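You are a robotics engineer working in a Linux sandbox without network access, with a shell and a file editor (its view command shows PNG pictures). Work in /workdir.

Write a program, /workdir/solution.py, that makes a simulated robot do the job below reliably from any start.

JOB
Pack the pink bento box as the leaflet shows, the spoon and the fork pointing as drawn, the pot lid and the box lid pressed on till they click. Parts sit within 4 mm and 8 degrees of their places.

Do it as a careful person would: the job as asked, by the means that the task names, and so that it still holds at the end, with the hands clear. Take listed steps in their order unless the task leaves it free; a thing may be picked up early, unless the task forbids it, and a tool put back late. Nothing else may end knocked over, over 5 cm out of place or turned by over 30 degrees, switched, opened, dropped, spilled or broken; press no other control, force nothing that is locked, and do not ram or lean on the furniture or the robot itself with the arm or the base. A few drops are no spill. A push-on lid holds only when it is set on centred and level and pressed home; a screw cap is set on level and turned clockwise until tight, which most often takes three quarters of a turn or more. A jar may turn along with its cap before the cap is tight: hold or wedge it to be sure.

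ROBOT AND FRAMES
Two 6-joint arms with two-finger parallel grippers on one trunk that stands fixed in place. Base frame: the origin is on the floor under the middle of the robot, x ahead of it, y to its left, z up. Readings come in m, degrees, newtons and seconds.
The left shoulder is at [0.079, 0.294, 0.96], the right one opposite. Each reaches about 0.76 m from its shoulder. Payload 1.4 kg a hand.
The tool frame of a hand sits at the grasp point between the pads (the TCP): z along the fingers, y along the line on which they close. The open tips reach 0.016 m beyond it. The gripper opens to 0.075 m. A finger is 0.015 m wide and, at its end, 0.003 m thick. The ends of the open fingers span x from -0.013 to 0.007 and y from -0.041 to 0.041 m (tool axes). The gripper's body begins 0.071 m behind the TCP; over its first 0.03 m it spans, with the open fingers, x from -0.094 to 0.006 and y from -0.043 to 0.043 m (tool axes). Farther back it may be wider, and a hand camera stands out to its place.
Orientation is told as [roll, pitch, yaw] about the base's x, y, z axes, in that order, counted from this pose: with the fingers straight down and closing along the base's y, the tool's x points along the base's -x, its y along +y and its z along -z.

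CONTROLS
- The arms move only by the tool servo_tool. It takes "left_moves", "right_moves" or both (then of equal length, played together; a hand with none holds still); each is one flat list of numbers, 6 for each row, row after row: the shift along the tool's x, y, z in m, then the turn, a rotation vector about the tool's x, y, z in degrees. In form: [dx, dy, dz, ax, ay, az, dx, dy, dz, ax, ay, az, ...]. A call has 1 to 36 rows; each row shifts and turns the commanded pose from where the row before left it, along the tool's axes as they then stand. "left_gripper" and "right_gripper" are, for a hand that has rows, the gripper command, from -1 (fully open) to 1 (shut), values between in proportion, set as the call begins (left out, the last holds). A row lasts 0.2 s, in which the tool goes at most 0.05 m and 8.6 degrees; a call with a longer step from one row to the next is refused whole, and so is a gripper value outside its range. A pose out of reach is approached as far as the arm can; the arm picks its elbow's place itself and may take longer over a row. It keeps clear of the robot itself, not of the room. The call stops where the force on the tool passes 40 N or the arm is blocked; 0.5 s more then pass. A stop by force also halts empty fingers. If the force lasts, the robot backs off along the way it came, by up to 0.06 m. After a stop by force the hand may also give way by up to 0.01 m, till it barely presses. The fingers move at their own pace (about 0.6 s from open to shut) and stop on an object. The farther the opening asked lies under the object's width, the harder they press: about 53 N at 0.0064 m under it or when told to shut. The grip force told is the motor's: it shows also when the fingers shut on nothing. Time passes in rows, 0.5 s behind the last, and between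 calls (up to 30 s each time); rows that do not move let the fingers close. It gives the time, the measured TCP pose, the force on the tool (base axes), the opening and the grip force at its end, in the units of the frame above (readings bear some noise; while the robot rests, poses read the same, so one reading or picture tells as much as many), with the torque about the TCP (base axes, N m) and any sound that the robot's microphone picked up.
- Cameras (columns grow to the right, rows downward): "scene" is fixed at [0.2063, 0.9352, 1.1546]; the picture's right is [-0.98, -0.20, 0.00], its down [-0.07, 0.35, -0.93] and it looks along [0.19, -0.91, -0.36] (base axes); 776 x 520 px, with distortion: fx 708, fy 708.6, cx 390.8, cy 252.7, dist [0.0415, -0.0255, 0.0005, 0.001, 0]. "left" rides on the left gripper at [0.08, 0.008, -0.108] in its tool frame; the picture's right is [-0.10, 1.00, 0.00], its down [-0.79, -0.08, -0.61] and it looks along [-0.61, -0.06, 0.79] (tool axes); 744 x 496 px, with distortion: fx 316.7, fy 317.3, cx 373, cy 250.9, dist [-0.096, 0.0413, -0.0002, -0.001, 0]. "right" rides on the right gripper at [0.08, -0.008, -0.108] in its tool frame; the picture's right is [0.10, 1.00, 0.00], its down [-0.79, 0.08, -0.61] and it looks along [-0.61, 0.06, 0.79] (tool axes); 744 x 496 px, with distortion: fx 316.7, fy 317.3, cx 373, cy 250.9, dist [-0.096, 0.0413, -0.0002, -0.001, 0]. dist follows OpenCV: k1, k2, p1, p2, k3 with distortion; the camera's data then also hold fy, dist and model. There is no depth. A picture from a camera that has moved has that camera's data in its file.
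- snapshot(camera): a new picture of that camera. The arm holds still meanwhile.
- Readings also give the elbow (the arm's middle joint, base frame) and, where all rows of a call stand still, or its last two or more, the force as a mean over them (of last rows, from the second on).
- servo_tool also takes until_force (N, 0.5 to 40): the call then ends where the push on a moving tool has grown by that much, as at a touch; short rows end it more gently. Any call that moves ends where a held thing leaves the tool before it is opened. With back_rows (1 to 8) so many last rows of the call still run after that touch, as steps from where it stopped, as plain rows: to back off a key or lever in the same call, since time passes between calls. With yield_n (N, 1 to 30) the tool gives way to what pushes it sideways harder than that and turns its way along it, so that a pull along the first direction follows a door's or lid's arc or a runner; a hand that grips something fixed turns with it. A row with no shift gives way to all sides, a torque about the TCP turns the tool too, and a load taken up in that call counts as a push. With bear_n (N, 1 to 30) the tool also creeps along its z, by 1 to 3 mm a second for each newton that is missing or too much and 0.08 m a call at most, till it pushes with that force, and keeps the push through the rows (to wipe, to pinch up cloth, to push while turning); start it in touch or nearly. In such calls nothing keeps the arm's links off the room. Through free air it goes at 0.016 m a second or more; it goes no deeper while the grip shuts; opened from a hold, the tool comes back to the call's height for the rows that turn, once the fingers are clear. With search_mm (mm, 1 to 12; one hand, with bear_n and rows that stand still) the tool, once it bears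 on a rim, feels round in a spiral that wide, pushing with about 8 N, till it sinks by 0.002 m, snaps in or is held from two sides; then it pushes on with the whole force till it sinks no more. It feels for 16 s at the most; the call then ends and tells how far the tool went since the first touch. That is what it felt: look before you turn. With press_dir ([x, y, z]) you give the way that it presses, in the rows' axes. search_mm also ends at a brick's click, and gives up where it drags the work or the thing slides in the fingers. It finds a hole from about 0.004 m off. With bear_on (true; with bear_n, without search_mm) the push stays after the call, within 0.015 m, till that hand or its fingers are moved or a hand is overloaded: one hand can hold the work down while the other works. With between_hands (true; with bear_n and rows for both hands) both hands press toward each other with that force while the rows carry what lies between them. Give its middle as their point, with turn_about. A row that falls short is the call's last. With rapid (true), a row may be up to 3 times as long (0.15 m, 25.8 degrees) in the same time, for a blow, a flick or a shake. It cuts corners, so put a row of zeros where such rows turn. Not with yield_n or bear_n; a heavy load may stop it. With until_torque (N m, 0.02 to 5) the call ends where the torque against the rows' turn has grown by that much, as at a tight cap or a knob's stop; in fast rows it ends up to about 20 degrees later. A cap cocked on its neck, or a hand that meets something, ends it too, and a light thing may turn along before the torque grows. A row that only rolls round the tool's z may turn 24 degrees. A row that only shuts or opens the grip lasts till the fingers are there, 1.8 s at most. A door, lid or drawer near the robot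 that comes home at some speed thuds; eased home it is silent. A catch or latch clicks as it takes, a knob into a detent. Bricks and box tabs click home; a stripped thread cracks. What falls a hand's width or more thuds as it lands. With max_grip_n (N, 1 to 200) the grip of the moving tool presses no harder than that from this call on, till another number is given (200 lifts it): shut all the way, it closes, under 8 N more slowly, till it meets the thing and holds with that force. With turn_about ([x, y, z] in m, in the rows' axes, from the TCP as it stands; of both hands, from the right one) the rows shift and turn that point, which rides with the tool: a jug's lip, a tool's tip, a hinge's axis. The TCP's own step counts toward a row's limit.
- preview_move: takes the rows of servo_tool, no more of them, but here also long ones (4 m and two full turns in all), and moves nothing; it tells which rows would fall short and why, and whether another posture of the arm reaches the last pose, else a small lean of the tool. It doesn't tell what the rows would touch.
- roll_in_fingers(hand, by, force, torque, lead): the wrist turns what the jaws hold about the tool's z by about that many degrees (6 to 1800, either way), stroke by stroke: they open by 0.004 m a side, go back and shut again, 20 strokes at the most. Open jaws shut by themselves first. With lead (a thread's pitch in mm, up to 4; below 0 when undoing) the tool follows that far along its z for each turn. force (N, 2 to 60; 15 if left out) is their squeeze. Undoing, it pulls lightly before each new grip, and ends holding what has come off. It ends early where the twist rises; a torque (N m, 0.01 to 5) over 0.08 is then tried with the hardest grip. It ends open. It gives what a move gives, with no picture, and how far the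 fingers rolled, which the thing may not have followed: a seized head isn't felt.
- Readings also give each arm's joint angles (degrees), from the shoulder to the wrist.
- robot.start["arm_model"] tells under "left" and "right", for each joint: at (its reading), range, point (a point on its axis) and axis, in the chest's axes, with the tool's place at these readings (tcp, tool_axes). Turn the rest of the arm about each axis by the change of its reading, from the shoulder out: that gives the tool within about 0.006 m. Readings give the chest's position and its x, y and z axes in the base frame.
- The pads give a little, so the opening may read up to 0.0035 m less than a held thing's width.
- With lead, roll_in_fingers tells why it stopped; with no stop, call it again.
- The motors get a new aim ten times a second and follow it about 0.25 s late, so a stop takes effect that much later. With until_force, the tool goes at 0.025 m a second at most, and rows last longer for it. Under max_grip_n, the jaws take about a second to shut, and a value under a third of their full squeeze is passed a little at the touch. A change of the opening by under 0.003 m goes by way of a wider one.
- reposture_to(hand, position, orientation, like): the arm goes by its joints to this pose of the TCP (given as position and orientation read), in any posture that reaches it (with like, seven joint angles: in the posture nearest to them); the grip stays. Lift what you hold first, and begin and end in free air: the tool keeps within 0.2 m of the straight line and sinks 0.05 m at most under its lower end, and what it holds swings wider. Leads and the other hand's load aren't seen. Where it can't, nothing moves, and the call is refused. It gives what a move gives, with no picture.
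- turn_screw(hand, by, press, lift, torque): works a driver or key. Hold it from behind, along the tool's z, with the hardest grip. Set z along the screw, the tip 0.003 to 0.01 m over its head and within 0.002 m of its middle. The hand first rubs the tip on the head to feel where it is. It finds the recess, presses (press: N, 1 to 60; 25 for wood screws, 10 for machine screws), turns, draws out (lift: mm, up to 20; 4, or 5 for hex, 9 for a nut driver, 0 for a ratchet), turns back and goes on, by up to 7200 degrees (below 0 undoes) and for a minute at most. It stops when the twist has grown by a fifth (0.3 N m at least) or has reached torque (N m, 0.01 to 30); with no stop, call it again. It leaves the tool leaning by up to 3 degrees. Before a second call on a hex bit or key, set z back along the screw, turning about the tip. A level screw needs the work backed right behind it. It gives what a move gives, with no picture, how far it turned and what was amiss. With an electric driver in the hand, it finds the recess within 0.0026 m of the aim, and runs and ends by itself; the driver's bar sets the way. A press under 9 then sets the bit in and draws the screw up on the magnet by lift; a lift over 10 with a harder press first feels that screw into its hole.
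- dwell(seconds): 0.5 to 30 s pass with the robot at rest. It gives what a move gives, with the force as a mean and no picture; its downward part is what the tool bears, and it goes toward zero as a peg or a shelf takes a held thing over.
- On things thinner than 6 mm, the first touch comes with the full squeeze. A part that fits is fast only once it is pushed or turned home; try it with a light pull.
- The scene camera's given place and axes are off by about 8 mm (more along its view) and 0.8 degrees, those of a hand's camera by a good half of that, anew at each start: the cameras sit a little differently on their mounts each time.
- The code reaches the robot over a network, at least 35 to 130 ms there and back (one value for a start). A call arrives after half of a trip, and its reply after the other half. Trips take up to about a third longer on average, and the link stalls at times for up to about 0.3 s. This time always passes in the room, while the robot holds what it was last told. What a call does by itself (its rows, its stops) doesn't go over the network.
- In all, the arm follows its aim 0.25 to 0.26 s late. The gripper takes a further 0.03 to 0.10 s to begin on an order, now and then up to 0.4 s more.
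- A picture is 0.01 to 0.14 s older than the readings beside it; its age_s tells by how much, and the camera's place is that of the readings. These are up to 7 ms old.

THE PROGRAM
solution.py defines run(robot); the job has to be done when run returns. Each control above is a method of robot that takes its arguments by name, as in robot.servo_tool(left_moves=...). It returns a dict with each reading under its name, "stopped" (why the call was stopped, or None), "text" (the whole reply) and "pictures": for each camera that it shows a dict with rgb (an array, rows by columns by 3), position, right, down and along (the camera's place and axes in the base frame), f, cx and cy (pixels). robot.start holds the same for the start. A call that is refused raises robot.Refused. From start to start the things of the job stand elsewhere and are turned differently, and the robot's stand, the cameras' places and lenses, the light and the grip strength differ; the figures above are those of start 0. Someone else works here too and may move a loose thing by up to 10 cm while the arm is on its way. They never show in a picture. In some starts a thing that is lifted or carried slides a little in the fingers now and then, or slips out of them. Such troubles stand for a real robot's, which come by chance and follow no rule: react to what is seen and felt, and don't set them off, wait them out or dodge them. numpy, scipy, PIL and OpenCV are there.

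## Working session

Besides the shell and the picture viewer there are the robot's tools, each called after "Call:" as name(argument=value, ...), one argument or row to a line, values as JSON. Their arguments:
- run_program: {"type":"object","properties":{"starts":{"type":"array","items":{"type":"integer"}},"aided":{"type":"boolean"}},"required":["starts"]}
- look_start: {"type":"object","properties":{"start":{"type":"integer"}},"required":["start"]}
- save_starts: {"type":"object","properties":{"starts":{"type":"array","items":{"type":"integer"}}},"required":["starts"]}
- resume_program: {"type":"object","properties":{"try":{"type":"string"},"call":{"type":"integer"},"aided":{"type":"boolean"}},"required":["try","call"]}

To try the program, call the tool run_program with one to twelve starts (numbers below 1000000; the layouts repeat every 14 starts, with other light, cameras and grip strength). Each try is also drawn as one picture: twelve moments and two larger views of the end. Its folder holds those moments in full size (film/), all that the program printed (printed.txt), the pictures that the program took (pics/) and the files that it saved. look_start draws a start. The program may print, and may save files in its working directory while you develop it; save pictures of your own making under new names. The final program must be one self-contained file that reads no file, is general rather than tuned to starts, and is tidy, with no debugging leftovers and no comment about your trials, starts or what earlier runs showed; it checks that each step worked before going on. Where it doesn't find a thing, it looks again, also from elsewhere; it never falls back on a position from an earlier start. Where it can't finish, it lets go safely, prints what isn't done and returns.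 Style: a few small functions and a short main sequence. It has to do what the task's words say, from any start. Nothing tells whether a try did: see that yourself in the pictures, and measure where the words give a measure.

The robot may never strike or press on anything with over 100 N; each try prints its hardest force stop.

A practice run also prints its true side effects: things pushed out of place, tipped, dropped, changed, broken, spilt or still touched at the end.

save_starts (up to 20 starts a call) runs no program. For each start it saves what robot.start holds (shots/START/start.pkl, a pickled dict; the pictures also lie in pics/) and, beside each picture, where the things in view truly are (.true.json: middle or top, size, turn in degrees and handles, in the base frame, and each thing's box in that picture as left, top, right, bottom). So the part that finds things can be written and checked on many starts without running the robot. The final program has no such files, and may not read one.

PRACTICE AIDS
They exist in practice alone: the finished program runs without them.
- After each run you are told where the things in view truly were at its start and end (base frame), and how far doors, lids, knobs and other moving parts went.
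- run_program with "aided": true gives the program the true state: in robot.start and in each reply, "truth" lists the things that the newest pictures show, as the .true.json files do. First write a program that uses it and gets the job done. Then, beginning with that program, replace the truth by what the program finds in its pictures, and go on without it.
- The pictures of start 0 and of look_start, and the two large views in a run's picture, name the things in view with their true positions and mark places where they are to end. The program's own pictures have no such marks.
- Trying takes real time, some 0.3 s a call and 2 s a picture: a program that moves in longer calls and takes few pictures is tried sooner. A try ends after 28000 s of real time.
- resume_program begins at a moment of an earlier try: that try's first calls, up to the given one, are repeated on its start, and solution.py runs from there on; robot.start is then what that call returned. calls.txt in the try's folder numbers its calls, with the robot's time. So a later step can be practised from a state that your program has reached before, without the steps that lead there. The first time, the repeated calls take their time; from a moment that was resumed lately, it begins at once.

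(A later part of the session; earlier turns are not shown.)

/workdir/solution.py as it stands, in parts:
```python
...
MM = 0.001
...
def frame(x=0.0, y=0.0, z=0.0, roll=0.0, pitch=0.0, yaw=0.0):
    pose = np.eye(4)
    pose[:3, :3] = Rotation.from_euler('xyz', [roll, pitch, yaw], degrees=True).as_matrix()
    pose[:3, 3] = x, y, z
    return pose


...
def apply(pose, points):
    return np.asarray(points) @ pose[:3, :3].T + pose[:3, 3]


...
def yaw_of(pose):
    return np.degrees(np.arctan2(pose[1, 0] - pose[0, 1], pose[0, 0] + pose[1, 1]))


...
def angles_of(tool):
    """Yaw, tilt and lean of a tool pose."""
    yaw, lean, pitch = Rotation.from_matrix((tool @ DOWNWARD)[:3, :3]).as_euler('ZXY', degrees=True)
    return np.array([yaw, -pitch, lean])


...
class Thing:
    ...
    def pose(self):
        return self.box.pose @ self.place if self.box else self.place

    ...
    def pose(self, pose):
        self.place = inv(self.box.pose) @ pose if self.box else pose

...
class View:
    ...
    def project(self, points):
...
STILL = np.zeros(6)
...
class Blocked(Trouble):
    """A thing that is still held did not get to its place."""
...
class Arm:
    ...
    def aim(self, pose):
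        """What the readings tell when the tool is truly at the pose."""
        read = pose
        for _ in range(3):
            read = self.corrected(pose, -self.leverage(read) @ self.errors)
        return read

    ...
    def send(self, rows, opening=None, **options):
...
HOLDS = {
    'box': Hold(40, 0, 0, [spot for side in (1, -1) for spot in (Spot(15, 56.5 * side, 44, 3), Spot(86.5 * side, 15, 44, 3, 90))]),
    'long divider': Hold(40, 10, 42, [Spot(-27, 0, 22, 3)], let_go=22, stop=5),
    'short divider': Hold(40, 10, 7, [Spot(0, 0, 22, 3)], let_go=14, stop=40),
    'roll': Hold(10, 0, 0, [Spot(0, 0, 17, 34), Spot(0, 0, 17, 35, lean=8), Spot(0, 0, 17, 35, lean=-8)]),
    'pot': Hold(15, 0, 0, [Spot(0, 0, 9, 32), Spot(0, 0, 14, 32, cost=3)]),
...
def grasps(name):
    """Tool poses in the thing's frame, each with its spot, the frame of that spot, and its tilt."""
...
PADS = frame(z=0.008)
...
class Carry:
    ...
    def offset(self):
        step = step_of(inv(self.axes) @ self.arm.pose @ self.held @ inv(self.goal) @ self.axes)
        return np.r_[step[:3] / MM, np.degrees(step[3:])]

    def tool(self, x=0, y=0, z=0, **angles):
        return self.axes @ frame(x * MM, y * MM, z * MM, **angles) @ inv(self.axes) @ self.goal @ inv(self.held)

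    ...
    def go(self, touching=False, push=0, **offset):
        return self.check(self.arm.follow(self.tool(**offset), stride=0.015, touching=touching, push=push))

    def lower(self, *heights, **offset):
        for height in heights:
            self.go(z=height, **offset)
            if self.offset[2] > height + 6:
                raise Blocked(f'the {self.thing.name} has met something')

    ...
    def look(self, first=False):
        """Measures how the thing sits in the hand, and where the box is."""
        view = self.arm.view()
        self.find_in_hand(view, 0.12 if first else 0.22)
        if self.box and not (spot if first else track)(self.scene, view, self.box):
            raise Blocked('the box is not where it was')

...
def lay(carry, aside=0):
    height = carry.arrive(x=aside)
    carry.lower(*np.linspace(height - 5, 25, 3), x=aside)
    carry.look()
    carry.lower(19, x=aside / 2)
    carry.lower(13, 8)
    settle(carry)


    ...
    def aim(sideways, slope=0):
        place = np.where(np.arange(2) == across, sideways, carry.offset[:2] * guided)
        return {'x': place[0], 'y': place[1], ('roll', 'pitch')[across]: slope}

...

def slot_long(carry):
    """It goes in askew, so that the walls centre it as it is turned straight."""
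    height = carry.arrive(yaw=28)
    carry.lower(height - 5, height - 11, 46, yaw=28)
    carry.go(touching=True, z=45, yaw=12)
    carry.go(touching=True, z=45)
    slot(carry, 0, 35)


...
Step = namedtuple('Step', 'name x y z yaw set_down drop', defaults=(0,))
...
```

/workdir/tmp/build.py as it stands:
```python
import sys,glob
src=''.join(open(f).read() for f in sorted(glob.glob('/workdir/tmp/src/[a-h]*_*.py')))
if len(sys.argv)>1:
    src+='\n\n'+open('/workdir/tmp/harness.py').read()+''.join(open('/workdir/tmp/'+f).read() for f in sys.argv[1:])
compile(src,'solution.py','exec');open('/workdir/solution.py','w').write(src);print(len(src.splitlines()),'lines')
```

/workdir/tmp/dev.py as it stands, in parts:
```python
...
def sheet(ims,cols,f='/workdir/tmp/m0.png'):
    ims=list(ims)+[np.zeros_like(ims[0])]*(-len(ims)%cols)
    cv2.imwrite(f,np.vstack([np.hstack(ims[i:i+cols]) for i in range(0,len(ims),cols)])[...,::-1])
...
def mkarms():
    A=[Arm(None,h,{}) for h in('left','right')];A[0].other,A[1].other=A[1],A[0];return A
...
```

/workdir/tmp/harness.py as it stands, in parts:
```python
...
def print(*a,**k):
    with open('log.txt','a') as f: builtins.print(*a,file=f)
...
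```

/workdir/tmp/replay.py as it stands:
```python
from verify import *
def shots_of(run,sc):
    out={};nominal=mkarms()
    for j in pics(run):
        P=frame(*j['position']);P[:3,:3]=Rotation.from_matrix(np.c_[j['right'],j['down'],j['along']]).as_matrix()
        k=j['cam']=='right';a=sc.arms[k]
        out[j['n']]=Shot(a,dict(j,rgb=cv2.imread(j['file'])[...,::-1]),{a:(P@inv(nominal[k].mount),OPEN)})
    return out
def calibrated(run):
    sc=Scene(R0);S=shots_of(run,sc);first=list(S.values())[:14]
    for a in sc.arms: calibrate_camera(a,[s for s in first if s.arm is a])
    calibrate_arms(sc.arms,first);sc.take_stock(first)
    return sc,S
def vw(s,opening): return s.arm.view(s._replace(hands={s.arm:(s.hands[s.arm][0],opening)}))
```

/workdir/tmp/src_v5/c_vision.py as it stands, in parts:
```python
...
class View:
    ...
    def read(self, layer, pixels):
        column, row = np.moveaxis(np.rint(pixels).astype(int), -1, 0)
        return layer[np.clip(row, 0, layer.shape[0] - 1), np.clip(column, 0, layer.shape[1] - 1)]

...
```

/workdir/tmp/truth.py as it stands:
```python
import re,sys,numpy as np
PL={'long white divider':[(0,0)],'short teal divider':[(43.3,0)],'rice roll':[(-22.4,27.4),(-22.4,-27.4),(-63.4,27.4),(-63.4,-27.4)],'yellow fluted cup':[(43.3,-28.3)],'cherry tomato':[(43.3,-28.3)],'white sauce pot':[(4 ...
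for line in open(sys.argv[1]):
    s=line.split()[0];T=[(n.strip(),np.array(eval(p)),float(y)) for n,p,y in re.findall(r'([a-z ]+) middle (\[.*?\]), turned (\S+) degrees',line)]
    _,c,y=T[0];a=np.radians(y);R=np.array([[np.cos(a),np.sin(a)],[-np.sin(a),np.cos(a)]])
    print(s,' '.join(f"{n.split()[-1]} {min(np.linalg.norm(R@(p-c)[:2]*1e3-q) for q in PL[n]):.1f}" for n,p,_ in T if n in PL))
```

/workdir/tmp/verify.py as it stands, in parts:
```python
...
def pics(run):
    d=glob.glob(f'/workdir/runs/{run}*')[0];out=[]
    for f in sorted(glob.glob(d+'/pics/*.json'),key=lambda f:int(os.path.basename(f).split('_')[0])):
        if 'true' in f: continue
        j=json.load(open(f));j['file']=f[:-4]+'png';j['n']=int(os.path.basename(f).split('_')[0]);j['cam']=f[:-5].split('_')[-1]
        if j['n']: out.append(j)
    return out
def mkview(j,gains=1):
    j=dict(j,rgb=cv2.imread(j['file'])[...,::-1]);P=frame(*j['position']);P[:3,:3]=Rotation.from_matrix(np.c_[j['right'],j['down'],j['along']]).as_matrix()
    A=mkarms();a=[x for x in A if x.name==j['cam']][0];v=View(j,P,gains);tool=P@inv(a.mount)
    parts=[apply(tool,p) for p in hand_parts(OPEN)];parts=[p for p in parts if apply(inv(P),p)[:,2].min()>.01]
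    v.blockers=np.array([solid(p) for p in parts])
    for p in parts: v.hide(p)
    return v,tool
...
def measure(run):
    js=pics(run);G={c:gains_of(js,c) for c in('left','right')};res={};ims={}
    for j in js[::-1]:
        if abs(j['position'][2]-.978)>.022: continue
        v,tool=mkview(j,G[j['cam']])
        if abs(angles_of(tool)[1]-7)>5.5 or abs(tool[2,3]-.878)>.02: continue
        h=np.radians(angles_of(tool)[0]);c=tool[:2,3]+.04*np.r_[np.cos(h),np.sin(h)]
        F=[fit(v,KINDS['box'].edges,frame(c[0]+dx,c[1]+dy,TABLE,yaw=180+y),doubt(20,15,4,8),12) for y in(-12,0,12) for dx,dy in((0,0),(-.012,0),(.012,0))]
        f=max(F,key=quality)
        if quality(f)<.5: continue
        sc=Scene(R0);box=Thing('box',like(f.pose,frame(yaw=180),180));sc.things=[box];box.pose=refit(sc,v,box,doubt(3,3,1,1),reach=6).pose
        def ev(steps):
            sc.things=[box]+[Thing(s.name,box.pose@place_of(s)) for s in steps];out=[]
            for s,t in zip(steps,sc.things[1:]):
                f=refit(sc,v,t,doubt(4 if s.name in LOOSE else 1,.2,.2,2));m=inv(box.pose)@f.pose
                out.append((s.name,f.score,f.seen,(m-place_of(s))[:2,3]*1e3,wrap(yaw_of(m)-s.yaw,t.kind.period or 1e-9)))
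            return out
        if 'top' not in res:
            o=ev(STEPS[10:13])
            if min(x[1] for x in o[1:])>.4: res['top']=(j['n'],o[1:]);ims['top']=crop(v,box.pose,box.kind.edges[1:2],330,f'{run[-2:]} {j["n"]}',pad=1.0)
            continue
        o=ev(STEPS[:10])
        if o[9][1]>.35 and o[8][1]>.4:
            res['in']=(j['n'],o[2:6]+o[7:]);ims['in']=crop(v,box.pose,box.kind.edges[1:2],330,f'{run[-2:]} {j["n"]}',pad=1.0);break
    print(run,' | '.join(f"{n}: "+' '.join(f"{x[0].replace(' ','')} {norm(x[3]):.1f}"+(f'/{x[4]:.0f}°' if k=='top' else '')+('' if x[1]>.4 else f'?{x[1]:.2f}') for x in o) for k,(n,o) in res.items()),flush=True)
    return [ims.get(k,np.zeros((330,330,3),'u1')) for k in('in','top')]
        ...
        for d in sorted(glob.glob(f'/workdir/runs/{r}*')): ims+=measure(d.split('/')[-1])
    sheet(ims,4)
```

```bash
cd /workdir/tmp; export OMP_NUM_THREADS=1 OPENBLAS_NUM_THREADS=1; grep -n "def spot" -A42 /workdir/solution.py; grep -n "def track" -A22 /workdir/solution.py; grep -n "def refit" -A14 /workdir/solution.py; grep -n "    def follow" -A48 /workdir/solution.py; grep -n "long divider" /workdir/solution.py; timeout 200 python - <<'E'
from replay import *
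sc,S=calibrated('064_start128')
print([(t.name,np.round(t.pose[:3,3],3),round(yaw_of(t.pose))) for t in sc.things])
for n,s in S.items():
    if 75<=n<=252:
        a=s.arm;tool=s.hands[a][0];print(n,np.round(tool[:3,3]*1e3),np.round(angles_of(tool),1))
import pickle
E
```

```text
1010:def spot(scene, view, thing, sure=0.4):
1011-    """Finds a loose thing where it was last seen, or round about; tells whether it did."""
1012-    loosely = doubt(6, 2, 0.5, 4)
1013-    prior, good = loosely, 0.6
1014-    reach, enough = (24, 0.15) if thing.kind.size[1] > 100 else (12, 0.25)
1015-    if 'divider' in thing.name and abs(unit((inv(thing.pose) @ view.pose)[:3, 3])[1]) < 0.25:
1016-        prior, good = loosely * np.diag([1e-4, 1, 1e-3, 1, 1e-2, 1]), 0.42  # seen edge-on, it only shows how it lies across
1017-    best = refit(scene, view, thing, prior, reach=reach)
1018-    if best.score < good or best.seen < enough:
1019-        for leaflet in scene.named('leaflet'):
1020-            view.hide(leaflet.corners())
1021-        guesses = (guess for guess in candidates(view, thing.kind, thing.pose[:3, 3], 0.14) if scene.vacant(guess, thing))
1022-        for found in [refit(scene, view, thing, loosely, guess) for guess in islice(guesses, 3)]:
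1023-            if (found.seen > 0.4 and abs(found.pose - thing.pose)[2, 3] < 6 * MM
1024-                    and found.score > max(best.score * (best.seen > enough) + 0.1, 0.6)):
1025-                best = found
1026-    if best.score > sure and best.seen > enough:
1027-        thing.pose = like(best.pose, thing.pose, thing.kind.period)
1028-        return True
1029-    return False
1030-
1031-
1032-def track(scene, view, box):
1033-    """Keeps up with the box from close by, where little of it shows; tells whether it is still there."""
1034-    found = refit(scene, view, box, doubt(2, 1.5, 0.5, 1))
1035-    if found.seen > 0.15 and found.score > 0.4:
1036-        box.pose = found.pose
1037-    return found.seen <= 0.15 or found.score > 0.4 or spot(scene, view, box)
1038-
1039-
1040-def view_from_above(arm, point, height=0.135):
1041-    arm.other.park()
1042-    heading = np.degrees(np.arctan2(*(point - arm.base)[1::-1]))
1043-    arm.travel(arm.drawn_in(frame(*point[:2], TABLE + height, yaw=heading) @ pointing(-0.04, 0, 0, 0, 5)), opening=OPEN)
1044-    return arm.view()
1045-
1046-
1047-def holds(way):
1048-    return max(way.width - 6 * MM, 0.3 * way.width) < way.arm.opening < way.width + 1.2 * MM
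1049-
1050-
1051-def pick(scene, thing, way):
1052-    """Grips the thing and gives its pose in the tool's frame. What lies in the box is found by way of the box."""
1032:def track(scene, view, box):
1033-    """Keeps up with the box from close by, where little of it shows; tells whether it is still there."""
1034-    found = refit(scene, view, box, doubt(2, 1.5, 0.5, 1))
1035-    if found.seen > 0.15 and found.score > 0.4:
1036-        box.pose = found.pose
1037-    return found.seen <= 0.15 or found.score > 0.4 or spot(scene, view, box)
1038-
1039-
1040-def view_from_above(arm, point, height=0.135):
1041-    arm.other.park()
1042-    heading = np.degrees(np.arctan2(*(point - arm.base)[1::-1]))
1043-    arm.travel(arm.drawn_in(frame(*point[:2], TABLE + height, yaw=heading) @ pointing(-0.04, 0, 0, 0, 5)), opening=OPEN)
1044-    return arm.view()
1045-
1046-
1047-def holds(way):
1048-    return max(way.width - 6 * MM, 0.3 * way.width) < way.arm.opening < way.width + 1.2 * MM
1049-
1050-
1051-def pick(scene, thing, way):
1052-    """Grips the thing and gives its pose in the tool's frame. What lies in the box is found by way of the box."""
1053-    arm, grasp, planned = way.arm, way.turn @ way.grasp, thing.pose
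1054-    least_bend = min(26, arm.posture(planned @ grasp).bend - 4)
998:def refit(scene, view, thing, covariance, guess=None, reach=12):
999-    guess = thing.pose if guess is None else guess
1000-    others = [scene.solids(guess[:3, 3], 0.15, thing)]
1001-    return max((fit(view, thing.kind.edges, guess, covariance, span, others) for span in (reach, 6)), key=lambda f: f.score)
1002-
1003-
1004-def like(pose, earlier, period):
1005-    """Of the poses in which a thing looks the same, the one turned least from the earlier one."""
1006-    turn = wrap(yaw_of(earlier) - yaw_of(pose))
1007-    return pose @ frame(yaw=period * round(turn / period) if period else turn)
1008-
1009-
1010-def spot(scene, view, thing, sure=0.4):
1011-    """Finds a loose thing where it was last seen, or round about; tells whether it did."""
1012-    loosely = doubt(6, 2, 0.5, 4)
586:    def follow(self, *poses, stride=0.045, touching=False, push=0, **options):
587-        """Moves in straight lines, allowing for the joints' friction; tells whether nothing stopped it.
588-
589-        Where it may be touching something, a miss is not taken for a drift. It ends pushing down by so many N.
590-        """
591-        reached = self.read_pose
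592-        commands = [self.command(reached)]
593-        for goal in map(self.aim, poses):
594-            load = -push * self.leverage(goal)[2, :6] / STIFFNESS
595-            self.trail = FRICTION * np.clip((self.joint_step(reached, goal) + load) / (0.3 * FRICTION), -1, 1)
596-            commands += [self.command(reached)] * (len(poses) == 1)
597-            self.trail += load
598-            commands.append(self.command(goal))
599-            reached = goal
600-        rows = []
601-        for start, end in zip(commands, commands[1:]):
602-            step = step_of(inv(start) @ end)
603-            unbending = abs(np.log((posture(self.base, start).bend + 5) / (posture(self.base, end).bend + 5)))
604-            count = int(max(norm(step[:3]) / stride, np.degrees(norm(step[3:])) / 8, unbending / 0.08)) + 1
605-            rows += [np.r_[step[:3] @ motion(step * i / count)[:3, :3], np.degrees(step[3:])] / count for i in range(count)]
606-        done = self.send(rows, **options)
607-        if done and abs(self.joint_step(self.read_pose, reached)[:3]).max() > 0.025 and not (touching or push):
608-            self.come_to_rest()
609-        miss = self.joint_step(self.read_pose, reached)
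610-        self.trail = done * (self.trail + (miss if touching or push else 0.4 * np.clip(miss, -FRICTION, FRICTION)))
611-        return done
612-
613-    def descend(self, pose, touching):
614-        """Tells whether the hand got down to the pose. It tries twice, for friction alone may hold it up."""
615-        for _ in range(2):
616-            done = self.follow(pose, touching=touching)
617-            if not done or (self.pose - pose)[2, 3] < 6 * MM:
618-                return done
619-        return False
620-
621-    def polar(self, pose):
622-        x, y, _ = pose[:3, 3] - self.base
623-        return np.r_[np.hypot(x, y), np.arctan2(y, x), pose[2, 3], angles_of(pose)]
624-
625-    def travel(self, *goals, **options):
626-        """Goes up, round the shoulder above all things, and down through the goals."""
627-        start, end = self.polar(self.pose), self.polar(goals[0])
628-        above = [np.r_[p[:2], max(p[2], TRAVEL_HEIGHT), p[3:]] for p in (start, end)]
629-        if abs(start[1] - end[1]) > 0.15:
630-            above[1:1] = [np.r_[min(p[0], 0.5), p[1:]] for p in above]
631-        way = [p for a, b in zip(above, above[1:])
632-               for p in np.linspace(a, b, int((abs(b - a) / [0.04, 0.08, 0.04, 7, 7, 7]).max()) + 2)[:-1]]
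633-        way = [pointing(self.base[0] + r * np.cos(a), self.base[1] + r * np.sin(a), *rest) for r, a, *rest in way + above[-1:]]
634-        return self.follow(*map(self.drawn_in, way), *goals, **options)
229:    'long divider': Kind((109, 11, 36), 0, 180, ['white'], [prism('white', 109, 3, 0, 0, 36)]),
255:    'long divider': [block(109, 3, 0, 0, 36), block(8, 11, 0, 0, 36)],
661:                'pot lid', 'fork', 'spoon', 'pot', 'long divider']
863:    'long divider': Hold(40, 10, 42, [Spot(-27, 0, 22, 3)], let_go=22, stop=5),
1369:    Step('long divider', 0, 0, 4, 90, slot_long),
[('leaflet', array([ 0.66, -0.18,  0.74]), -97), ('blue tray', array([0.47, 0.19, 0.74]), 90), ('yellow tray', array([ 0.47, -0.35,  0.74]), 89), ('box', array([ 0.39, -0.09,  0.74]), 58), ('lid', array([ 0.54, -0.32,  0.75]), 90), ('deck', array([ 0.39, -0.32,  0.75]), 90), ('roll', array([ 0.59, -0.08,  0.74]), 0), ('roll', array([0.59, 0.03, 0.74]), 1), ('roll', array([0.45, 0.19, 0.75]), 1), ('roll', array([0.49, 0.28, 0.75]), -1), ('tomato', array([0.55, 0.11, 0.75]), 1), ('cup', array([0.47, 0.41, 0.74]), 0), ('short divider', array([0.59, 0.12, 0.75]), 89), ('pot lid', array([0.7 , 0.25, 0.74]), -1), ('fork', array([ 0.54, -0.45,  0.75]), 180), ('spoon', array([ 0.39, -0.45,  0.75]), 180), ('pot', array([0.37, 0.37, 0.74]), 0), ('long divider', array([0.68, 0.18, 0.74]), 174)]
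75 [657. 269. 870.] [-5.7 35.9  1.5]
79 [647. 175. 860.] [-6.  36.8  1.1]
84 [649. 185. 793.] [-5.6 35.9  1.6]
93 [401. -27. 858.] [-61.4  34.9   2. ]
100 [412. -26. 835.] [-89.8  34.8   1.5]
105 [425. -31. 834.] [-103.8   34.1    2.3]
109 [422. -32. 863.] [-89.3  35.1   3. ]
117 [436. -36. 840.] [-120.1   33.8    1.4]
124 [421. -33. 863.] [-92.4  35.3   2.2]
132 [433. -40. 838.] [-121.8   33.6    1.4]
141 [425. -34. 864.] [-100.2   35.1    2.5]
149 [433. -47. 838.] [-130.2   33.6    1.2]
158 [420. -41. 868.] [-105.5   35.2    2.7]
167 [433. -51. 838.] [-135.    33.5    1.1]
178 [418. -43. 870.] [-111.3   34.9    2.4]
188 [425. -55. 838.] [-139.5   33.     1.7]
201 [417. -22. 894.] [-141.2   33.1    4. ]
212 [448.  53. 852.] [-138.5   34.     4.1]
223 [450.  60. 849.] [-137.6   34.1    3.8]
232 [455.  68. 851.] [-137.3   33.     3.4]
242 [460.  76. 846.] [-136.4   32.6    3.4]
252 [462.  79. 838.] [-136.9   30.8    2.9]
```

```bash
cd /workdir/tmp; export OMP_NUM_THREADS=1 OPENBLAS_NUM_THREADS=1; python - <<'E'
import cv2,numpy as np,glob
d=glob.glob('/workdir/runs/064_start128*')[0]
im=cv2.imread(d+'/film.png');print(im.shape)
print(sorted(glob.glob(d+'/film/*')))
E
```

```text
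(1000, 1280, 3)
['/workdir/runs/064_start128/film/00_0s.png', '/workdir/runs/064_start128/film/01_23s.png', '/workdir/runs/064_start128/film/02_47s.png', '/workdir/runs/064_start128/film/03_108s.png', '/workdir/runs/064_start128/film/04_135s.png', '/workdir/runs/064_start128/film/05_174s.png', '/workdir/runs/064_start128/film/06_219s.png', '/workdir/runs/064_start128/film/07_278s.png', '/workdir/runs/064_start128/film/08_348s.png', '/workdir/runs/064_start128/film/09_461s.png', '/workdir/runs/064_start128/film/10_578s.png', '/workdir/runs/064_start128/film/11_686s.png']
```

```bash
cd /workdir/tmp; export OMP_NUM_THREADS=1 OPENBLAS_NUM_THREADS=1; grep -l "baby spoon middle" * 2>/dev/null; grep -n "^LOOSE" -A2 /workdir/solution.py; grep -n "'spoon'\|'fork'" /workdir/solution.py | cut -c1-200; sed -n 1289,1294p /workdir/solution.py; ls /workdir/runs | tail -45 | tr '\n' ' '; ls /workdir/runs/064_start127*/pics | tail -8; grep -l spoon /workdir/runs/064_start127*/pics/*.json | head; ls -t *.txt | head
```

```text
t33.txt
t57.txt
t63.txt
1383:LOOSE = {'roll': 3, 'pot': 5, 'cup': 2.3, 'pot lid': 3, 'tomato': np.inf, 'fork': 3, 'spoon': 3}
1384-
1385-
242:    'fork': Kind((122, 22, 12), 7, 360, ['orange'], [
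244:    'spoon': Kind((123, 26, 12), 7, 360, ['blue'], [
259:    'fork': [block(86, 14, 7, 0, 12, x=18.3), block(37, 22, 0, 0, 8, x=-42.5)],
260:    'spoon': [block(86, 14, 7, 0, 12, x=18.3), block(37, 26, 12, 0, 8, x=-43)],
661:                'pot lid', 'fork', 'spoon', 'pot', 'long divider']
871:    'fork': Hold(25, 30, 7, HANDLE + [Spot(-33, 0, 2, 22, cost=4)]),
872:    'spoon': Hold(25, 30, 7, HANDLE + [Spot(-43, 0, 2, 26, cost=4)]),
1377:    Step('fork', 0, -30, 43.5, 0, lay_cutlery),
1378:    Step('spoon', 0, 30, 43.5, 0, lay_cutlery),
1383:LOOSE = {'roll': 3, 'pot': 5, 'cup': 2.3, 'pot lid': 3, 'tomato': np.inf, 'fork': 3, 'spoon': 3}
def lay_cutlery(carry):
    height = carry.arrive()
    carry.go(z=height - 6)
    slot(carry, 1, 5.5, guided=False)


055_start92 055_start93 055_start99 056_start90 056_start92 057_start100 057_start92 057_start94 057_start95 057_start96 057_start97 057_start98 058_start103 058_start104 058_start105 058_start106 058_start107 058_start113 058_start115 058_start116 059_start115 060_start115 061_start115 062_start115 062_start17 062_start32 062_start45 062_start59 062_start73 062_start87 062_start88 063_start120 063_start121 063_start122 063_start124 063_start125 063_start129 063_start130 064_start123 064_start126 064_start127 064_start128 064_start131 064_start132 064_start133 599_right.json
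599_right.png
607_right.json
607_right.png
609_right.json
609_right.png
624_right.json
624_right.png
t63.txt
t57.txt
o0.txt
o1.txt
t33.txt
o2.txt
a.txt
b.txt
```

```bash
cd /workdir/tmp; export OMP_NUM_THREADS=1 OPENBLAS_NUM_THREADS=1; cat > truth2.py <<'E'
import re,sys,numpy as np
exec(open('truth.py').read().split('\n')[1])
for f in sys.argv[1:]:
  for line in open(f):
    s=line.split()[0];T=[(n.strip(),np.array(eval(p)),float(y)) for n,p,y in re.findall(r'([a-z ]+) middle (\[.*?\]), turned (\S+) degrees',line)]
    _,c,y=T[0];a=np.radians(y);R=np.array([[np.cos(a),np.sin(a)],[-np.sin(a),np.cos(a)]])
    print(f,s,' '.join(f"{n.split()[-1]} {np.round(R@(p-c)[:2]*1e3-PL[n][0],1)}" for n,p,_ in T if n in ('blue baby spoon','orange baby fork','cream cutlery deck')))
E
python truth2.py t57.txt t63.txt
sed "s/{norm(x\[3\]):.1f}/{x[3][0]:+.1f},{x[3][1]:+.1f}/" verify.py | sed 's/    sheet(ims,4)/    pass/' > verify2.py
(python verify2.py 063 > o0.txt 2>&1 &  python verify2.py 057 > o1.txt 2>&1; wait); cat o0.txt o1.txt | cut -d'|' -f1
```

```text
t57.txt 92 deck [-1. -0.] spoon [ 2. -1.] fork [-2. -1.]
t57.txt 94 deck [0. 0.] spoon [-0.5  0. ] fork [-1.5  0. ]
t57.txt 95 deck [-0. -1.] spoon [ 2.5 -0. ] fork [ 0.4 -2. ]
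t57.txt 96 deck [0. 0.] spoon [ 1.5 -1. ] fork [-0.5 -1. ]
t57.txt 98 deck [0. 0.] spoon [-1.5 -1. ] fork [ 1.5 -1. ]
t57.txt 100 deck [-1.1 -0.9] fork [-0.6 -1. ]
t63.txt 129 deck [-1.  0.] fork [-1.1 -1. ]
t63.txt 120 deck [-1. -1.] spoon [ 2. -1.] fork [-2.  0.]
t63.txt 121 deck [-1. -0.] spoon [-0. -1.] fork [-2.  0.]
t63.txt 124 deck [0. 0.] spoon [ 2.  -1.1] fork [-2.1 -0.9]
t63.txt 125 deck [0. 0.] spoon [ 3.5 -0.1] fork [ 0.5 -0. ]
063_start120 601: fork -2.0,+0.8/-0° spoon +1.5,+0.2/0° 
063_start121 
063_start122 572: fork -0.3,-1.7/0° spoon -1.5,-1.5/-0° 
063_start124 592: fork -2.9,-0.4/-0° spoon +0.4,-1.1/0° 
063_start125 577: fork -0.1,-0.5/0° spoon +1.7,-0.9/1° 
063_start129 675: fork -1.7,-1.2/-0° spoon +1.1,-1.3/1° 
063_start130 693: fork -1.2,+0.0/0° spoon -1.2,-1.8/1° 
057_start100 553: fork -1.2,-1.3/-1° spoon +0.9,-1.3/1° 
057_start92 643: fork -1.8,-0.6/-1° spoon +1.3,-1.0/1° 
057_start94 559: fork -2.3,+0.0/-1° spoon -1.6,-0.3/0° 
057_start95 555: fork -0.9,-1.3/-1° spoon +2.3,-0.2/0° 
057_start96 578: fork -1.2,-2.2/0° spoon +0.7,-1.6/1° 
057_start97 664: fork -1.4,-1.3/-1° spoon -1.3,+0.5/-1° 
057_start98 574: fork +1.3,-1.4/1° spoon -1.4,-2.1/0° 
```

```bash
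cd /workdir/tmp; export OMP_NUM_THREADS=1 OPENBLAS_NUM_THREADS=1; cat > e70.py <<'E'
from verify import *
runs=sorted(os.path.basename(d) for d in glob.glob('/workdir/runs/06[34]_start*'))+['062_start115','062_start17','062_start32','062_start45']
ims=[]
for r in runs:
    js=[j for j in pics(r) if 60<j['n']<260 and abs(j['position'][2]-.9)<.12];got=[]
    A={a.name:a for a in mkarms()}
    for j in js:
        P=frame(*j['position']);P[:3,:3]=Rotation.from_matrix(np.c_[j['right'],j['down'],j['along']]).as_matrix()
        tool=P@inv(A[j['cam']].mount);an=angles_of(tool)
        if abs(tool[1,3])<.1 and tool[0,3]<.48 and 50<abs(an[0])<130 and an[1]>25 and .81<tool[2,3]<.87: got.append((j,tool,an))
        if len(got)==2: break
    print(r,[(j['n'],j['cam'][0],np.round(t[:3,3]*1e3).tolist(),np.round(a).tolist()) for j,t,a in got])
    for j,t,a in got[:2]:
        im=cv2.imread(j['file'])[::-1,::-1,::-1][225:385,310:430];im=np.ascontiguousarray(cv2.resize(im,None,fx=1.5,fy=1.5,interpolation=cv2.INTER_CUBIC))
        cv2.putText(im,f"{r[9:]} {j['n']}{j['cam'][0]}",(4,16),0,.55,(255,255,255),2);ims.append(im)
sheet(ims,8)
E
python e70.py; sed -n 855,935p /workdir/solution.py
```

```text
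063_start120 [(128, 'l', [388.0, 28.0, 858.0], [-61.0, 25.0, 2.0])]
063_start121 [(130, 'r', [374.0, -64.0, 826.0], [89.0, 38.0, 4.0]), (134, 'r', [374.0, -66.0, 823.0], [90.0, 38.0, 4.0])]
063_start122 [(106, 'r', [436.0, 17.0, 864.0], [88.0, 29.0, 1.0]), (110, 'r', [433.0, 20.0, 811.0], [88.0, 30.0, 2.0])]
063_start124 [(93, 'l', [399.0, 19.0, 853.0], [-63.0, 30.0, 1.0]), (100, 'l', [414.0, 19.0, 838.0], [-90.0, 31.0, 1.0])]
063_start125 [(88, 'l', [308.0, -1.0, 835.0], [-91.0, 26.0, -2.0]), (92, 'l', [310.0, -4.0, 830.0], [-92.0, 27.0, -1.0])]
063_start129 []
063_start130 [(107, 'l', [445.0, 65.0, 863.0], [-89.0, 25.0, -4.0]), (111, 'l', [446.0, 62.0, 812.0], [-90.0, 26.0, -4.0])]
064_start123 [(120, 'l', [387.0, 24.0, 860.0], [-60.0, 26.0, -1.0]), (127, 'l', [391.0, 26.0, 832.0], [-88.0, 26.0, -2.0])]
064_start126 [(120, 'r', [332.0, -40.0, 837.0], [87.0, 26.0, 1.0]), (125, 'r', [336.0, -43.0, 827.0], [88.0, 26.0, -0.0])]
064_start127 [(85, 'l', [457.0, -1.0, 821.0], [-54.0, 29.0, -1.0])]
064_start128 [(93, 'l', [401.0, -27.0, 858.0], [-61.0, 35.0, 2.0]), (100, 'l', [412.0, -26.0, 835.0], [-90.0, 35.0, 1.0])]
064_start131 [(89, 'r', [352.0, -41.0, 840.0], [91.0, 41.0, -2.0]), (93, 'r', [354.0, -38.0, 834.0], [92.0, 42.0, -4.0])]
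064_start132 []
064_start133 []
062_start115 []
062_start17 []
062_start32 [(141, 'l', [448.0, 65.0, 864.0], [-89.0, 25.0, -4.0]), (146, 'l', [446.0, 62.0, 811.0], [-90.0, 25.0, -4.0])]
062_start45 []
# Where the fingertips go in a thing's frame and how wide it is there (mm), their heading and lean, and what that costs
Spot = namedtuple('Spot', 'x y z width heading lean cost', defaults=(0, 0, 0))
# The grip in N, by how many degrees the closing fingers may twist and tip the thing, by how many mm they let go,
# and what it costs to set it down on the way
Hold = namedtuple('Hold', 'force twist tip spots let_go stop', defaults=(6, 3.5))
HANDLE = [Spot(0, 0, 2.5, 14), Spot(38, 0, 2.5, 14, cost=3)]
HOLDS = {
    'box': Hold(40, 0, 0, [spot for side in (1, -1) for spot in (Spot(15, 56.5 * side, 44, 3), Spot(86.5 * side, 15, 44, 3, 90))]),
    'long divider': Hold(40, 10, 42, [Spot(-27, 0, 22, 3)], let_go=22, stop=5),
    'short divider': Hold(40, 10, 7, [Spot(0, 0, 22, 3)], let_go=14, stop=40),
    'roll': Hold(10, 0, 0, [Spot(0, 0, 17, 34), Spot(0, 0, 17, 35, lean=8), Spot(0, 0, 17, 35, lean=-8)]),
    'pot': Hold(15, 0, 0, [Spot(0, 0, 9, 32), Spot(0, 0, 14, 32, cost=3)]),
    'cup': Hold(10, 0, 0, [Spot(0, 0, 11, 43.5)], let_go=9),
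    'pot lid': Hold(20, 0, 0, [Spot(0, 0, 4, 33.5)]),
    'tomato': Hold(8, 0, 0, [Spot(0, 0, 7.5, 27)], let_go=3),
    'deck': Hold(40, 0, 7, [Spot(0, 0, 5, 6)]),
    'fork': Hold(25, 30, 7, HANDLE + [Spot(-33, 0, 2, 22, cost=4)]),
    'spoon': Hold(25, 30, 7, HANDLE + [Spot(-43, 0, 2, 26, cost=4)]),
    'lid': Hold(40, 10, 7, [Spot(0, 0, 14.5, 16)]),
}
# A way to hold a thing that is at a given pose: the tool goes to pose @ turn @ grasp
Way = namedtuple('Way', 'cost arm grasp width turn opening')
Move = namedtuple('Move', 'cost pick place')


def cost_of(option):
    return option.cost


@cache
def grasps(name):
    """Tool poses in the thing's frame, each with its spot, the frame of that spot, and its tilt."""
    period, result = KINDS[name].period, []
    for spot, back, tilt in product(HOLDS[name].spots, (0, 180) if period else (0,), [*range(0, 51, 5), 53, 56, 58]):
        height = spot.z + 4 * np.cos(np.radians(tilt)) + 6.8 * np.sin(np.radians(tilt))
        pivot = frame(yaw=back * (period == 180)) @ frame(spot.x * MM, spot.y * MM, height * MM, yaw=back * (period == 360))
        result.append((pivot @ pointing(0, 0, 0, spot.heading, tilt, spot.lean) @ frame(z=-0.012), spot, pivot, tilt))
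    return result


@cache
def turns(name, picking):
    """The turns of a thing that do no harm, each with its cost and how much wider the hand opens, the cheapest first."""
    hold, period = HOLDS[name], KINDS[name].period
    if picking and period:
        options = [(4 * (yaw / (hold.twist + 1)) ** 2 + abs(yaw) / 10 + 0.45 * abs(roll) ** 0.7,
                    frame(roll=roll, yaw=yaw), 0.6 * abs(yaw) + 0.35 * max(abs(roll) - 7, 0))
                   for yaw, roll in product(range(-hold.twist, hold.twist + 1, 10), range(-hold.tip, hold.tip + 1, 7))]
    else:
        options = [(0, frame(yaw=yaw), 0) for yaw in range(0, 360, 360 if name == 'box' else period or 10)]
    margins = [(0, 22, 0), (0.8, 14, 0), (2.5, 8, 0)] if picking else [(0, hold.let_go, 0)]
    margins += [(7, 8, 2.8), (7, 8, -2.8)] * (picking and period == 360)
    return sorted(((cost + extra, turn @ frame(y=aside * MM), (wider + margin) * MM)
                   for (cost, turn, wider), (extra, margin, aside) in product(options, margins)), key=lambda item: item[0])


def strain(arm, tool, points, solids, care):
    """How awkward a tool pose is: near the joints' limits, near other things, or unsteady with a straight arm."""
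    slack, bend, *_ = arm.posture(tool)
    if slack < 2 or arm.posture(raised(tool, HOVER)).slack < 0:
        return np.inf
    hand = apply(tool, points)
    room = min(gap(solids, hand).min(), hand[points[:, 2] < -0.04, 2].min() - TABLE) / MM
    return ((max(20 - slack, 0) / 9) ** 2 + 2 / slack + care * (max(80 - bend, 0) / 25) ** 2 + (max(40 - bend, 0) / 7) ** 2
            + (max(8 - room, 0) / 4) ** 2 + 3 * max(-room, 0) + 15 * (room < -0.7))


def ways(scene, thing, pose, purpose, budget=np.inf):
    """For each arm and grasp, the best way to 'pick' the thing from the pose, or to 'stop' or 'place' it there."""
    solids, picking, result = scene.solids(pose[:3, 3], 0.2, thing), purpose == 'pick', []
    choices = list(product(scene.arms, grasps(thing.name)))
    for (arm, (grasp, spot, pivot, tilt)), limit in zip(choices, np.broadcast_to(budget, len(choices))):
        best = Way(np.inf, arm, grasp, spot.width * MM, None, None)
        cost = spot.cost * picking + ((tilt - 18) / 25) ** 2 + abs(spot.lean) / 16
        if purpose == 'place':
            cost += np.inf if spot.cost else (max(tilt - 30, 0) / 7) ** 2
        for extra, turn, wider in turns(thing.name, picking):
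            if cost + extra + 0.05 >= min(best.cost, limit):
                break
            turn, opening = pivot @ turn @ inv(pivot) if picking else turn, min(best.width + wider, OPEN)
            tool = pose @ turn @ grasp
```

View /workdir/tmp/m0.png

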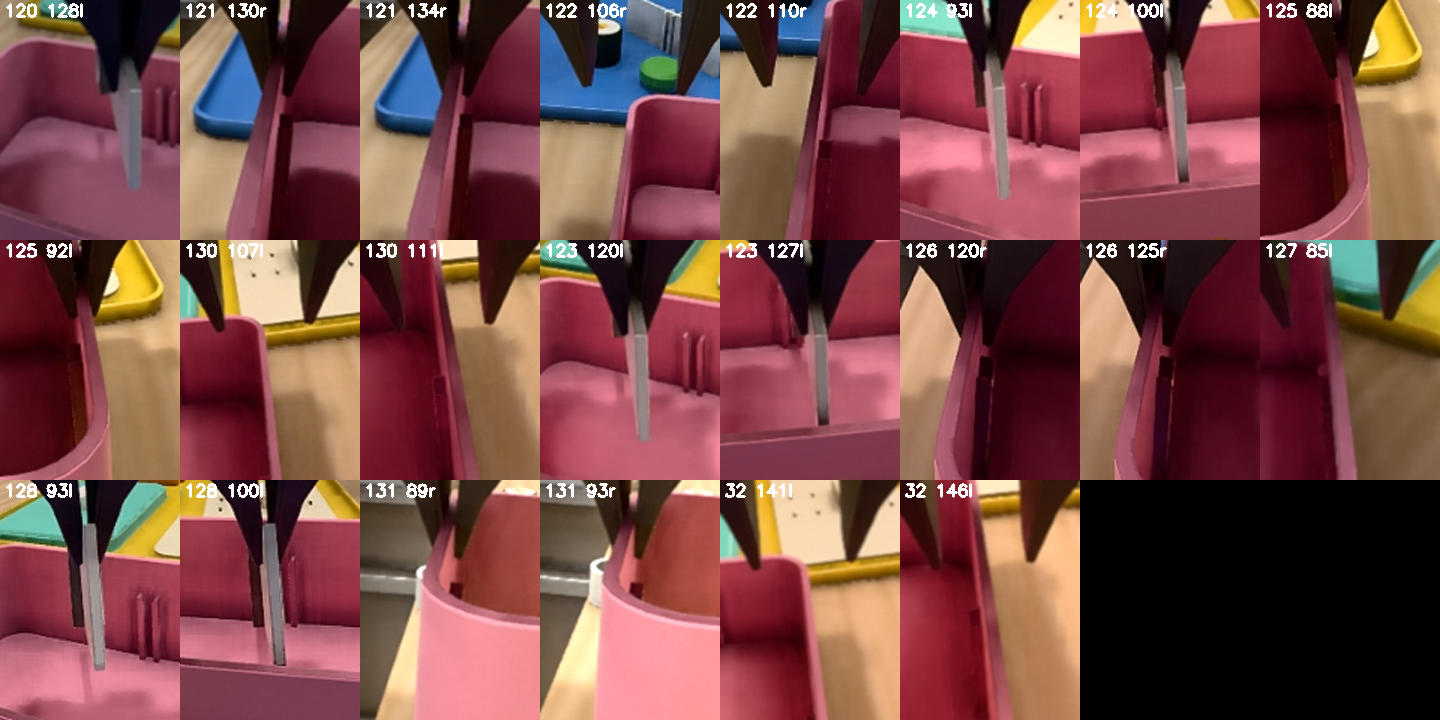

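```bash
cd /workdir/tmp; export OMP_NUM_THREADS=1 OPENBLAS_NUM_THREADS=1; grep -n "^PADS" /workdir/solution.py; grep -n "^def fit" -A52 /workdir/solution.py; grep -n "^def prism" -A22 /workdir/solution.py; grep -n "^def edge_points\|^def outline\|^def sample" -A25 /workdir/solution.py | head -70; cat > e71.py <<'E'
from verify import *
from scipy.optimize import least_squares
for r,n,tilt,obs in (('064_start128',93,35,(254.3,350,322)),('063_start124',93,30,(282,357,296)),('064_start123',120,25,(288,358,288))):
    j=[j for j in pics(r) if j['n']==n][0];v,tool=mkview(j)
    g=[g for g in grasps('long divider') if g[3]==tilt][0][0]
    pts=np.array([[-54.5,0,36],[-54.5,0,0],[-4,4,0]])*MM
    def rows(p):
        held=PADS@frame(p[0]*MM,0,p[1]*MM,pitch=p[2])@inv(PADS)@inv(g)
        return 495-v.project(apply(tool@held,pts))[:,1]
    s=least_squares(lambda p:np.r_[rows(p)-obs,.05*p],np.zeros(3));s1=least_squares(lambda p:rows([0,0,p[0]])-obs,[0.])
    print(r,'nominal',rows([0,0,0]).round(),'obs',obs,'fit',s.x.round(1),'pitch only',s1.x.round(1),s1.fun.round(1))
E
python e71.py
```

```text
995:PADS = frame(z=0.008)
412:def fit(view, edges, guess, covariance, reach=12, others=()):
413-    """Refines a pose till the model's edges lie on the picture's.
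414-
415-    The covariance is that of the guess, along and about its own axes; others are solids in the way.
416-    """
417-    prior = inv(covariance)
418-    pose = guess
419-    for span in [s for s in (48, 24, 24, 12, 12, 6, 3, 2) if s <= reach]:
420-        marks = [edge_marks(view, pose, e, span, others) for e in edges if span < 12 or e.kind in ('outline', 'border')]
421-        points, normal, place, weight, shown = map(np.concatenate, zip(*marks))
422-        if len(points) < 8:
423-            return Fit(guess, 0.0, 0.0, covariance)
424-        for blur in span * np.array([0.6, 0.45, 0.35, 0.3]):
425-            across = [(view.project(apply(pose, points + 1e-5 * d)) * normal).sum(1) for d in np.eye(4, 3, -1)]
426-            slope = (np.array(across[1:]) - across[0]).T / 1e-5
427-            jacobian = np.c_[slope, cross(points, slope)]
428-            miss = place - across[0][:, None]
429-            match = weight * np.exp(-0.5 * (miss / blur) ** 2)
430-            share = match / (match.sum(1, keepdims=True) + 0.1) / (0.8 + 0.5 * blur) ** 2
431-            information = jacobian.T @ (jacobian * share.sum(1, keepdims=True)) + prior
432-            pull = jacobian.T @ (share * miss).sum(1) - prior @ step_of(inv(guess) @ pose)
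433-            pose = pose @ motion(np.linalg.solve(information, pull))
434-    score = np.minimum((weight * np.exp(-0.5 * miss ** 2)).max(1) / 0.6, 1).mean()
435-    return Fit(pose, score, shown.mean(), inv(information))
436-
437-
438-def candidates(view, kind, centre, radius):
439-    """Upright poses near the centre where the thing's colour fills its footprint, the best first."""
440-    bodies = [edge.corners for edge in kind.edges if edge.colour == kind.edges[0].colour and edge.kind == 'outline']
441-    step = np.clip(kind.size[0] / 30, 2.5, 8) * MM
442-    half = int(kind.size[0] * 0.75 * MM / step) + 4
443-    radius += half * step
444-    x = np.arange(max(centre[0] - radius, WORK_AREA[0]), min(centre[0] + radius, WORK_AREA[1]), step)
445-    y = np.arange(max(centre[1] - radius, -WORK_AREA[2]), min(centre[1] + radius, WORK_AREA[2]), step)
446-    grid = np.stack(np.meshgrid(x, y, [centre[2]]), -1)[:, :, 0]
447-    layer = np.max([tint(view.rgb, colour) for colour in kind.colours], 0)
448-    filled = shown = 1
449-    for height in (bodies[0][:, 2].min() + 4 * MM, bodies[0][:, 2].max() - 4 * MM):
450-        pixels = view.project(grid + UP * height).astype('f4')
451-        filled = np.minimum(filled, cv2.remap(layer, pixels, None, cv2.INTER_LINEAR))
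452-        shown = np.minimum(shown, cv2.remap(view.free, pixels, None, cv2.INTER_NEAREST))
453-    left, top, columns, rows = cv2.boundingRect((cv2.blur(filled * shown, (3, 3)) > 0.25).astype('u1'))
454-    if not rows:
455-        return
456-    part = np.s_[max(top - half, 0):top + rows + half, max(left - half, 0):left + columns + half]
457-    grid, signed = grid[part], ((2 * filled - 1) * shown)[part].astype('f4')
458-    yaws, scores = np.arange(0, kind.period or 1, 6), []
459-    for yaw in yaws:
460-        shape = np.zeros((2 * half + 1,) * 2, 'u1')
461-        for corners in bodies:
462-            cells = apply(frame(yaw=yaw), corners)[:, :2] / step + half
463-            cv2.fillConvexPoly(shape, cv2.convexHull(np.rint(16 * cells).astype('i4')), 1, shift=4)
464-        inside = (shape - cv2.erode(shape, None, iterations=3)).astype('f4')
219:def prism(colour, length, width, radius, low, high, x=0.0, bevel=0.0):
220-    return body(colour, *[ring(length - 2 * cut, width - 2 * cut, radius - cut, z, x) for cut, z in
221-                          ((bevel, low), (0, low + bevel), (0, high - bevel), (bevel, high))])
222-
223-
224-SHEET = frame(x=-0.1255, roll=63) @ frame(y=0.1485)  # the leaflet's face, from under its last drawing
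225-KINDS = {
226-    'box': Kind((176, 116, 58), 18, 180, ['pink'], [
227-        body('pink', ring(173, 113, 16.5, 0), ring(176, 116, 18, 1.5), ring(176, 116, 18, 58)),
228-        Edge('rim', 'pink', ring(176, 116, 18, 58)), Edge('inner', 'pink', ring(170, 110, 15, 58))]),
229-    'long divider': Kind((109, 11, 36), 0, 180, ['white'], [prism('white', 109, 3, 0, 0, 36)]),
230-    'short divider': Kind((82, 3, 36), 0, 180, ['teal'], [prism('teal', 82, 3, 0, 0, 36)]),
231-    'roll': Kind((34, 34, 28), 17, 0, ['black', 'white'], [
232-        prism('black', 34, 34, 17, 0, 28, bevel=0.5), Edge('border', 'white', disc(31, 28))]),
233-    'pot': Kind((32, 32, 21), 16, 0, ['white', 'black'], [
234-        prism('pale', 31.6, 31.6, 15.8, 0, 21, bevel=0.6), Edge('inner', 'pale', disc(26, 21)), Edge('inner', 'any', disc(31.2, 20.8))]),
235-    'cup': Kind((44, 44, 22), 22, 0, ['lemon'], [
236-        body('lemon', disc(35, 0), disc(43, 22)), Edge('inner', 'lemon', disc(39, 22))]),
237-    'pot lid': Kind((34, 34, 16), 17, 0, ['green'], [
238-        body('green', disc(23, 0), disc(33, 6), disc(33, 13.5), disc(29, 15.5))]),
239-    'tomato': Kind((27, 27, 24), 13.5, 0, ['red'], [
240-        body('red', *[disc(27 * np.cos(a), 12 + 12.45 * np.sin(a)) for a in np.radians(np.arange(-75, 76, 15))])]),
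241-    'deck': Kind((168, 108, 17), 14, 180, ['cream'], [body('cream', ring(168, 108, 14, 3))]),
367:def outline(corners, eye, most=300):
368-    """The silhouette of a convex body, anticlockwise as seen from the eye."""
369-    ahead = unit(unit(corners - eye).mean(0))
370-    side = unit(cross(ahead, np.array([0.31, 0.17, 0.93])))
371-    local = (corners - eye) @ np.c_[side, cross(side, ahead), ahead]
372-    flat = local[:, :2] / np.maximum(local[:, 2:], 1e-3)
373-    return trace(corners[cv2.convexHull(flat.astype('f4'), returnPoints=False).ravel()], eye, most)
374-
375-
376-def edge_marks(view, pose, edge, reach, others):
377-    """Scans across one edge of a model. Gives its points, their normals, and the marks on each scan."""
378-    eye = (inv(pose) @ view.pose)[:3, 3]
379-    points, along = (outline if edge.kind == 'outline' else trace)(edge.corners, eye)
380-    if edge.kind == 'rim':
381-        facing = (cross(along, UP) * unit(eye - points)).sum(1) > 0.12
382-        points, along = points[facing], along[facing]
383-    pixels = view.project(apply(pose, points))
384-    tangent = unit(view.project(apply(pose, points + 1e-4 * along)) - pixels)
385-    shown = view.sees(apply(pose, points), others)
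386-    points, pixels, tangent = points[shown], pixels[shown], tangent[shown]
387-    normal = tangent[:, ::-1] * [-1, 1]
388-    offset = np.arange(-reach - 2.5, reach + 2.6, 0.5)
389-    if not len(points):
390-        return points, normal, *np.zeros((2, 0, len(offset) - 10)), shown
391-    scan = pixels[:, None] + normal[:, None] * offset[:, None]
392-    rgb = sum(cv2.remap(view.rgb, (scan + k * tangent[:, None]).astype('f4'), None, cv2.INTER_CUBIC,
064_start128 nominal [275. 357. 301.] obs (254.3, 350, 322) fit [-1.1  2.5 18.8] pitch only [18.3] [-1.   1.  -0.5]
063_start124 nominal [281. 357. 295.] obs (282, 357, 296) fit [-1.   2.6  0.5] pitch only [0.2] [-1.   0.3 -1. ]
064_start123 nominal [287. 357. 289.] obs (288, 358, 288) fit [ 1.4 -2.2 -0.7] pitch only [-0.6] [-0.5 -1.6 -0.1]
```

```bash
cd /workdir/tmp; export OMP_NUM_THREADS=1 OPENBLAS_NUM_THREADS=1; grep -n "    def send" -A22 /workdir/solution.py; python - <<'E'
import glob
def sub(a,b):
    fs=[f for f in glob.glob('src/*.py') if a in open(f).read()];assert len(fs)==1,(a,fs)
    s=open(fs[0]).read();assert s.count(a)==1;open(fs[0],'w').write(s.replace(a,b))
sub("""    carry.look()
    line, slope = aim(carry.nudge), 0
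""","""    carry.look()
    if guided and abs(carry.offset[5]) > 8:
        raise Blocked(f'the {carry.thing.name} drags the box along')
    line, slope = aim(carry.nudge), 0
""")
sub('''def slot_long(carry):
''','''def level(carry, **offset):
    """Stands a thing on the box's floor with a light grip, in case it has turned in the fingers."""
    carry.arm.send([STILL] * 2, 0, max_grip_n=10)
    for z in (34, 22, 12, 4, 0):
        carry.go(touching=True, z=z, **offset)
    carry.arm.send([STILL] * 2, 0, max_grip_n=HOLDS[carry.thing.name].force)
    carry.go(z=40, **offset)
    carry.look()


def slot_long(carry):
''')
sub("""    carry.lower(height - 5, height - 11, 46, yaw=28)
""","""    carry.lower(height - 5, height - 11, 46, yaw=28)
    if carry.nudge:
        level(carry, yaw=28)
        carry.go(z=46, yaw=28)
""")
sub("Step('spoon', 0, 30,","Step('spoon', -1, 30,")
E
python build.py; diff final_v5.py ../solution.py; cp ../solution.py final_v6.py
```

```text
559:    def send(self, rows, opening=None, **options):
560-        if opening is not None:
561-            options[f'{self.name}_gripper'] = float(np.clip(1 - 2 * opening / OPEN, -1, 1))
562-        for first in range(0, len(rows), 36):
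563-            moves = np.ravel(rows[first:first + 36]).tolist()
564-            try:
565-                self.state.update(self.robot.servo_tool(**{f'{self.name}_moves': moves}, **options))
566-            except self.robot.Refused as refusal:
567-                raise Trouble(f'a move was refused ({refusal})') from refusal
568-            if self.state['stopped']:
569-                return False
570-        return True
571-
572-    def come_to_rest(self):
573-        for _ in range(5):
574-            before = self.read_pose
575-            if not self.send([STILL]) or norm((self.read_pose - before)[:3, 3]) < 1.5 * MM:
576-                return
577-
578-    def joint_step(self, start, end):
579-        change = np.r_[(end - start)[:3, 3], step_of(end @ inv(start))[3:]]
580-        return np.linalg.lstsq(self.leverage(start)[:, :6], change, 1e-3)[0]
581-
1565 lines
1252a1253,1254
>     if guided and abs(carry.offset[5]) > 8:
>         raise Blocked(f'the {carry.thing.name} drags the box along')
1270a1273,1282
> def level(carry, **offset):
>     """Stands a thing on the box's floor with a light grip, in case it has turned in the fingers."""
>     carry.arm.send([STILL] * 2, 0, max_grip_n=10)
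>     for z in (34, 22, 12, 4, 0):
>         carry.go(touching=True, z=z, **offset)
>     carry.arm.send([STILL] * 2, 0, max_grip_n=HOLDS[carry.thing.name].force)
>     carry.go(z=40, **offset)
>     carry.look()
> 
> 
1274a1287,1289
>     if carry.nudge:
>         level(carry, yaw=28)
>         carry.go(z=46, yaw=28)
1378c1393
<     Step('spoon', 0, 30, 43.5, 0, lay_cutlery),
---
>     Step('spoon', -1, 30, 43.5, 0, lay_cutlery),
```

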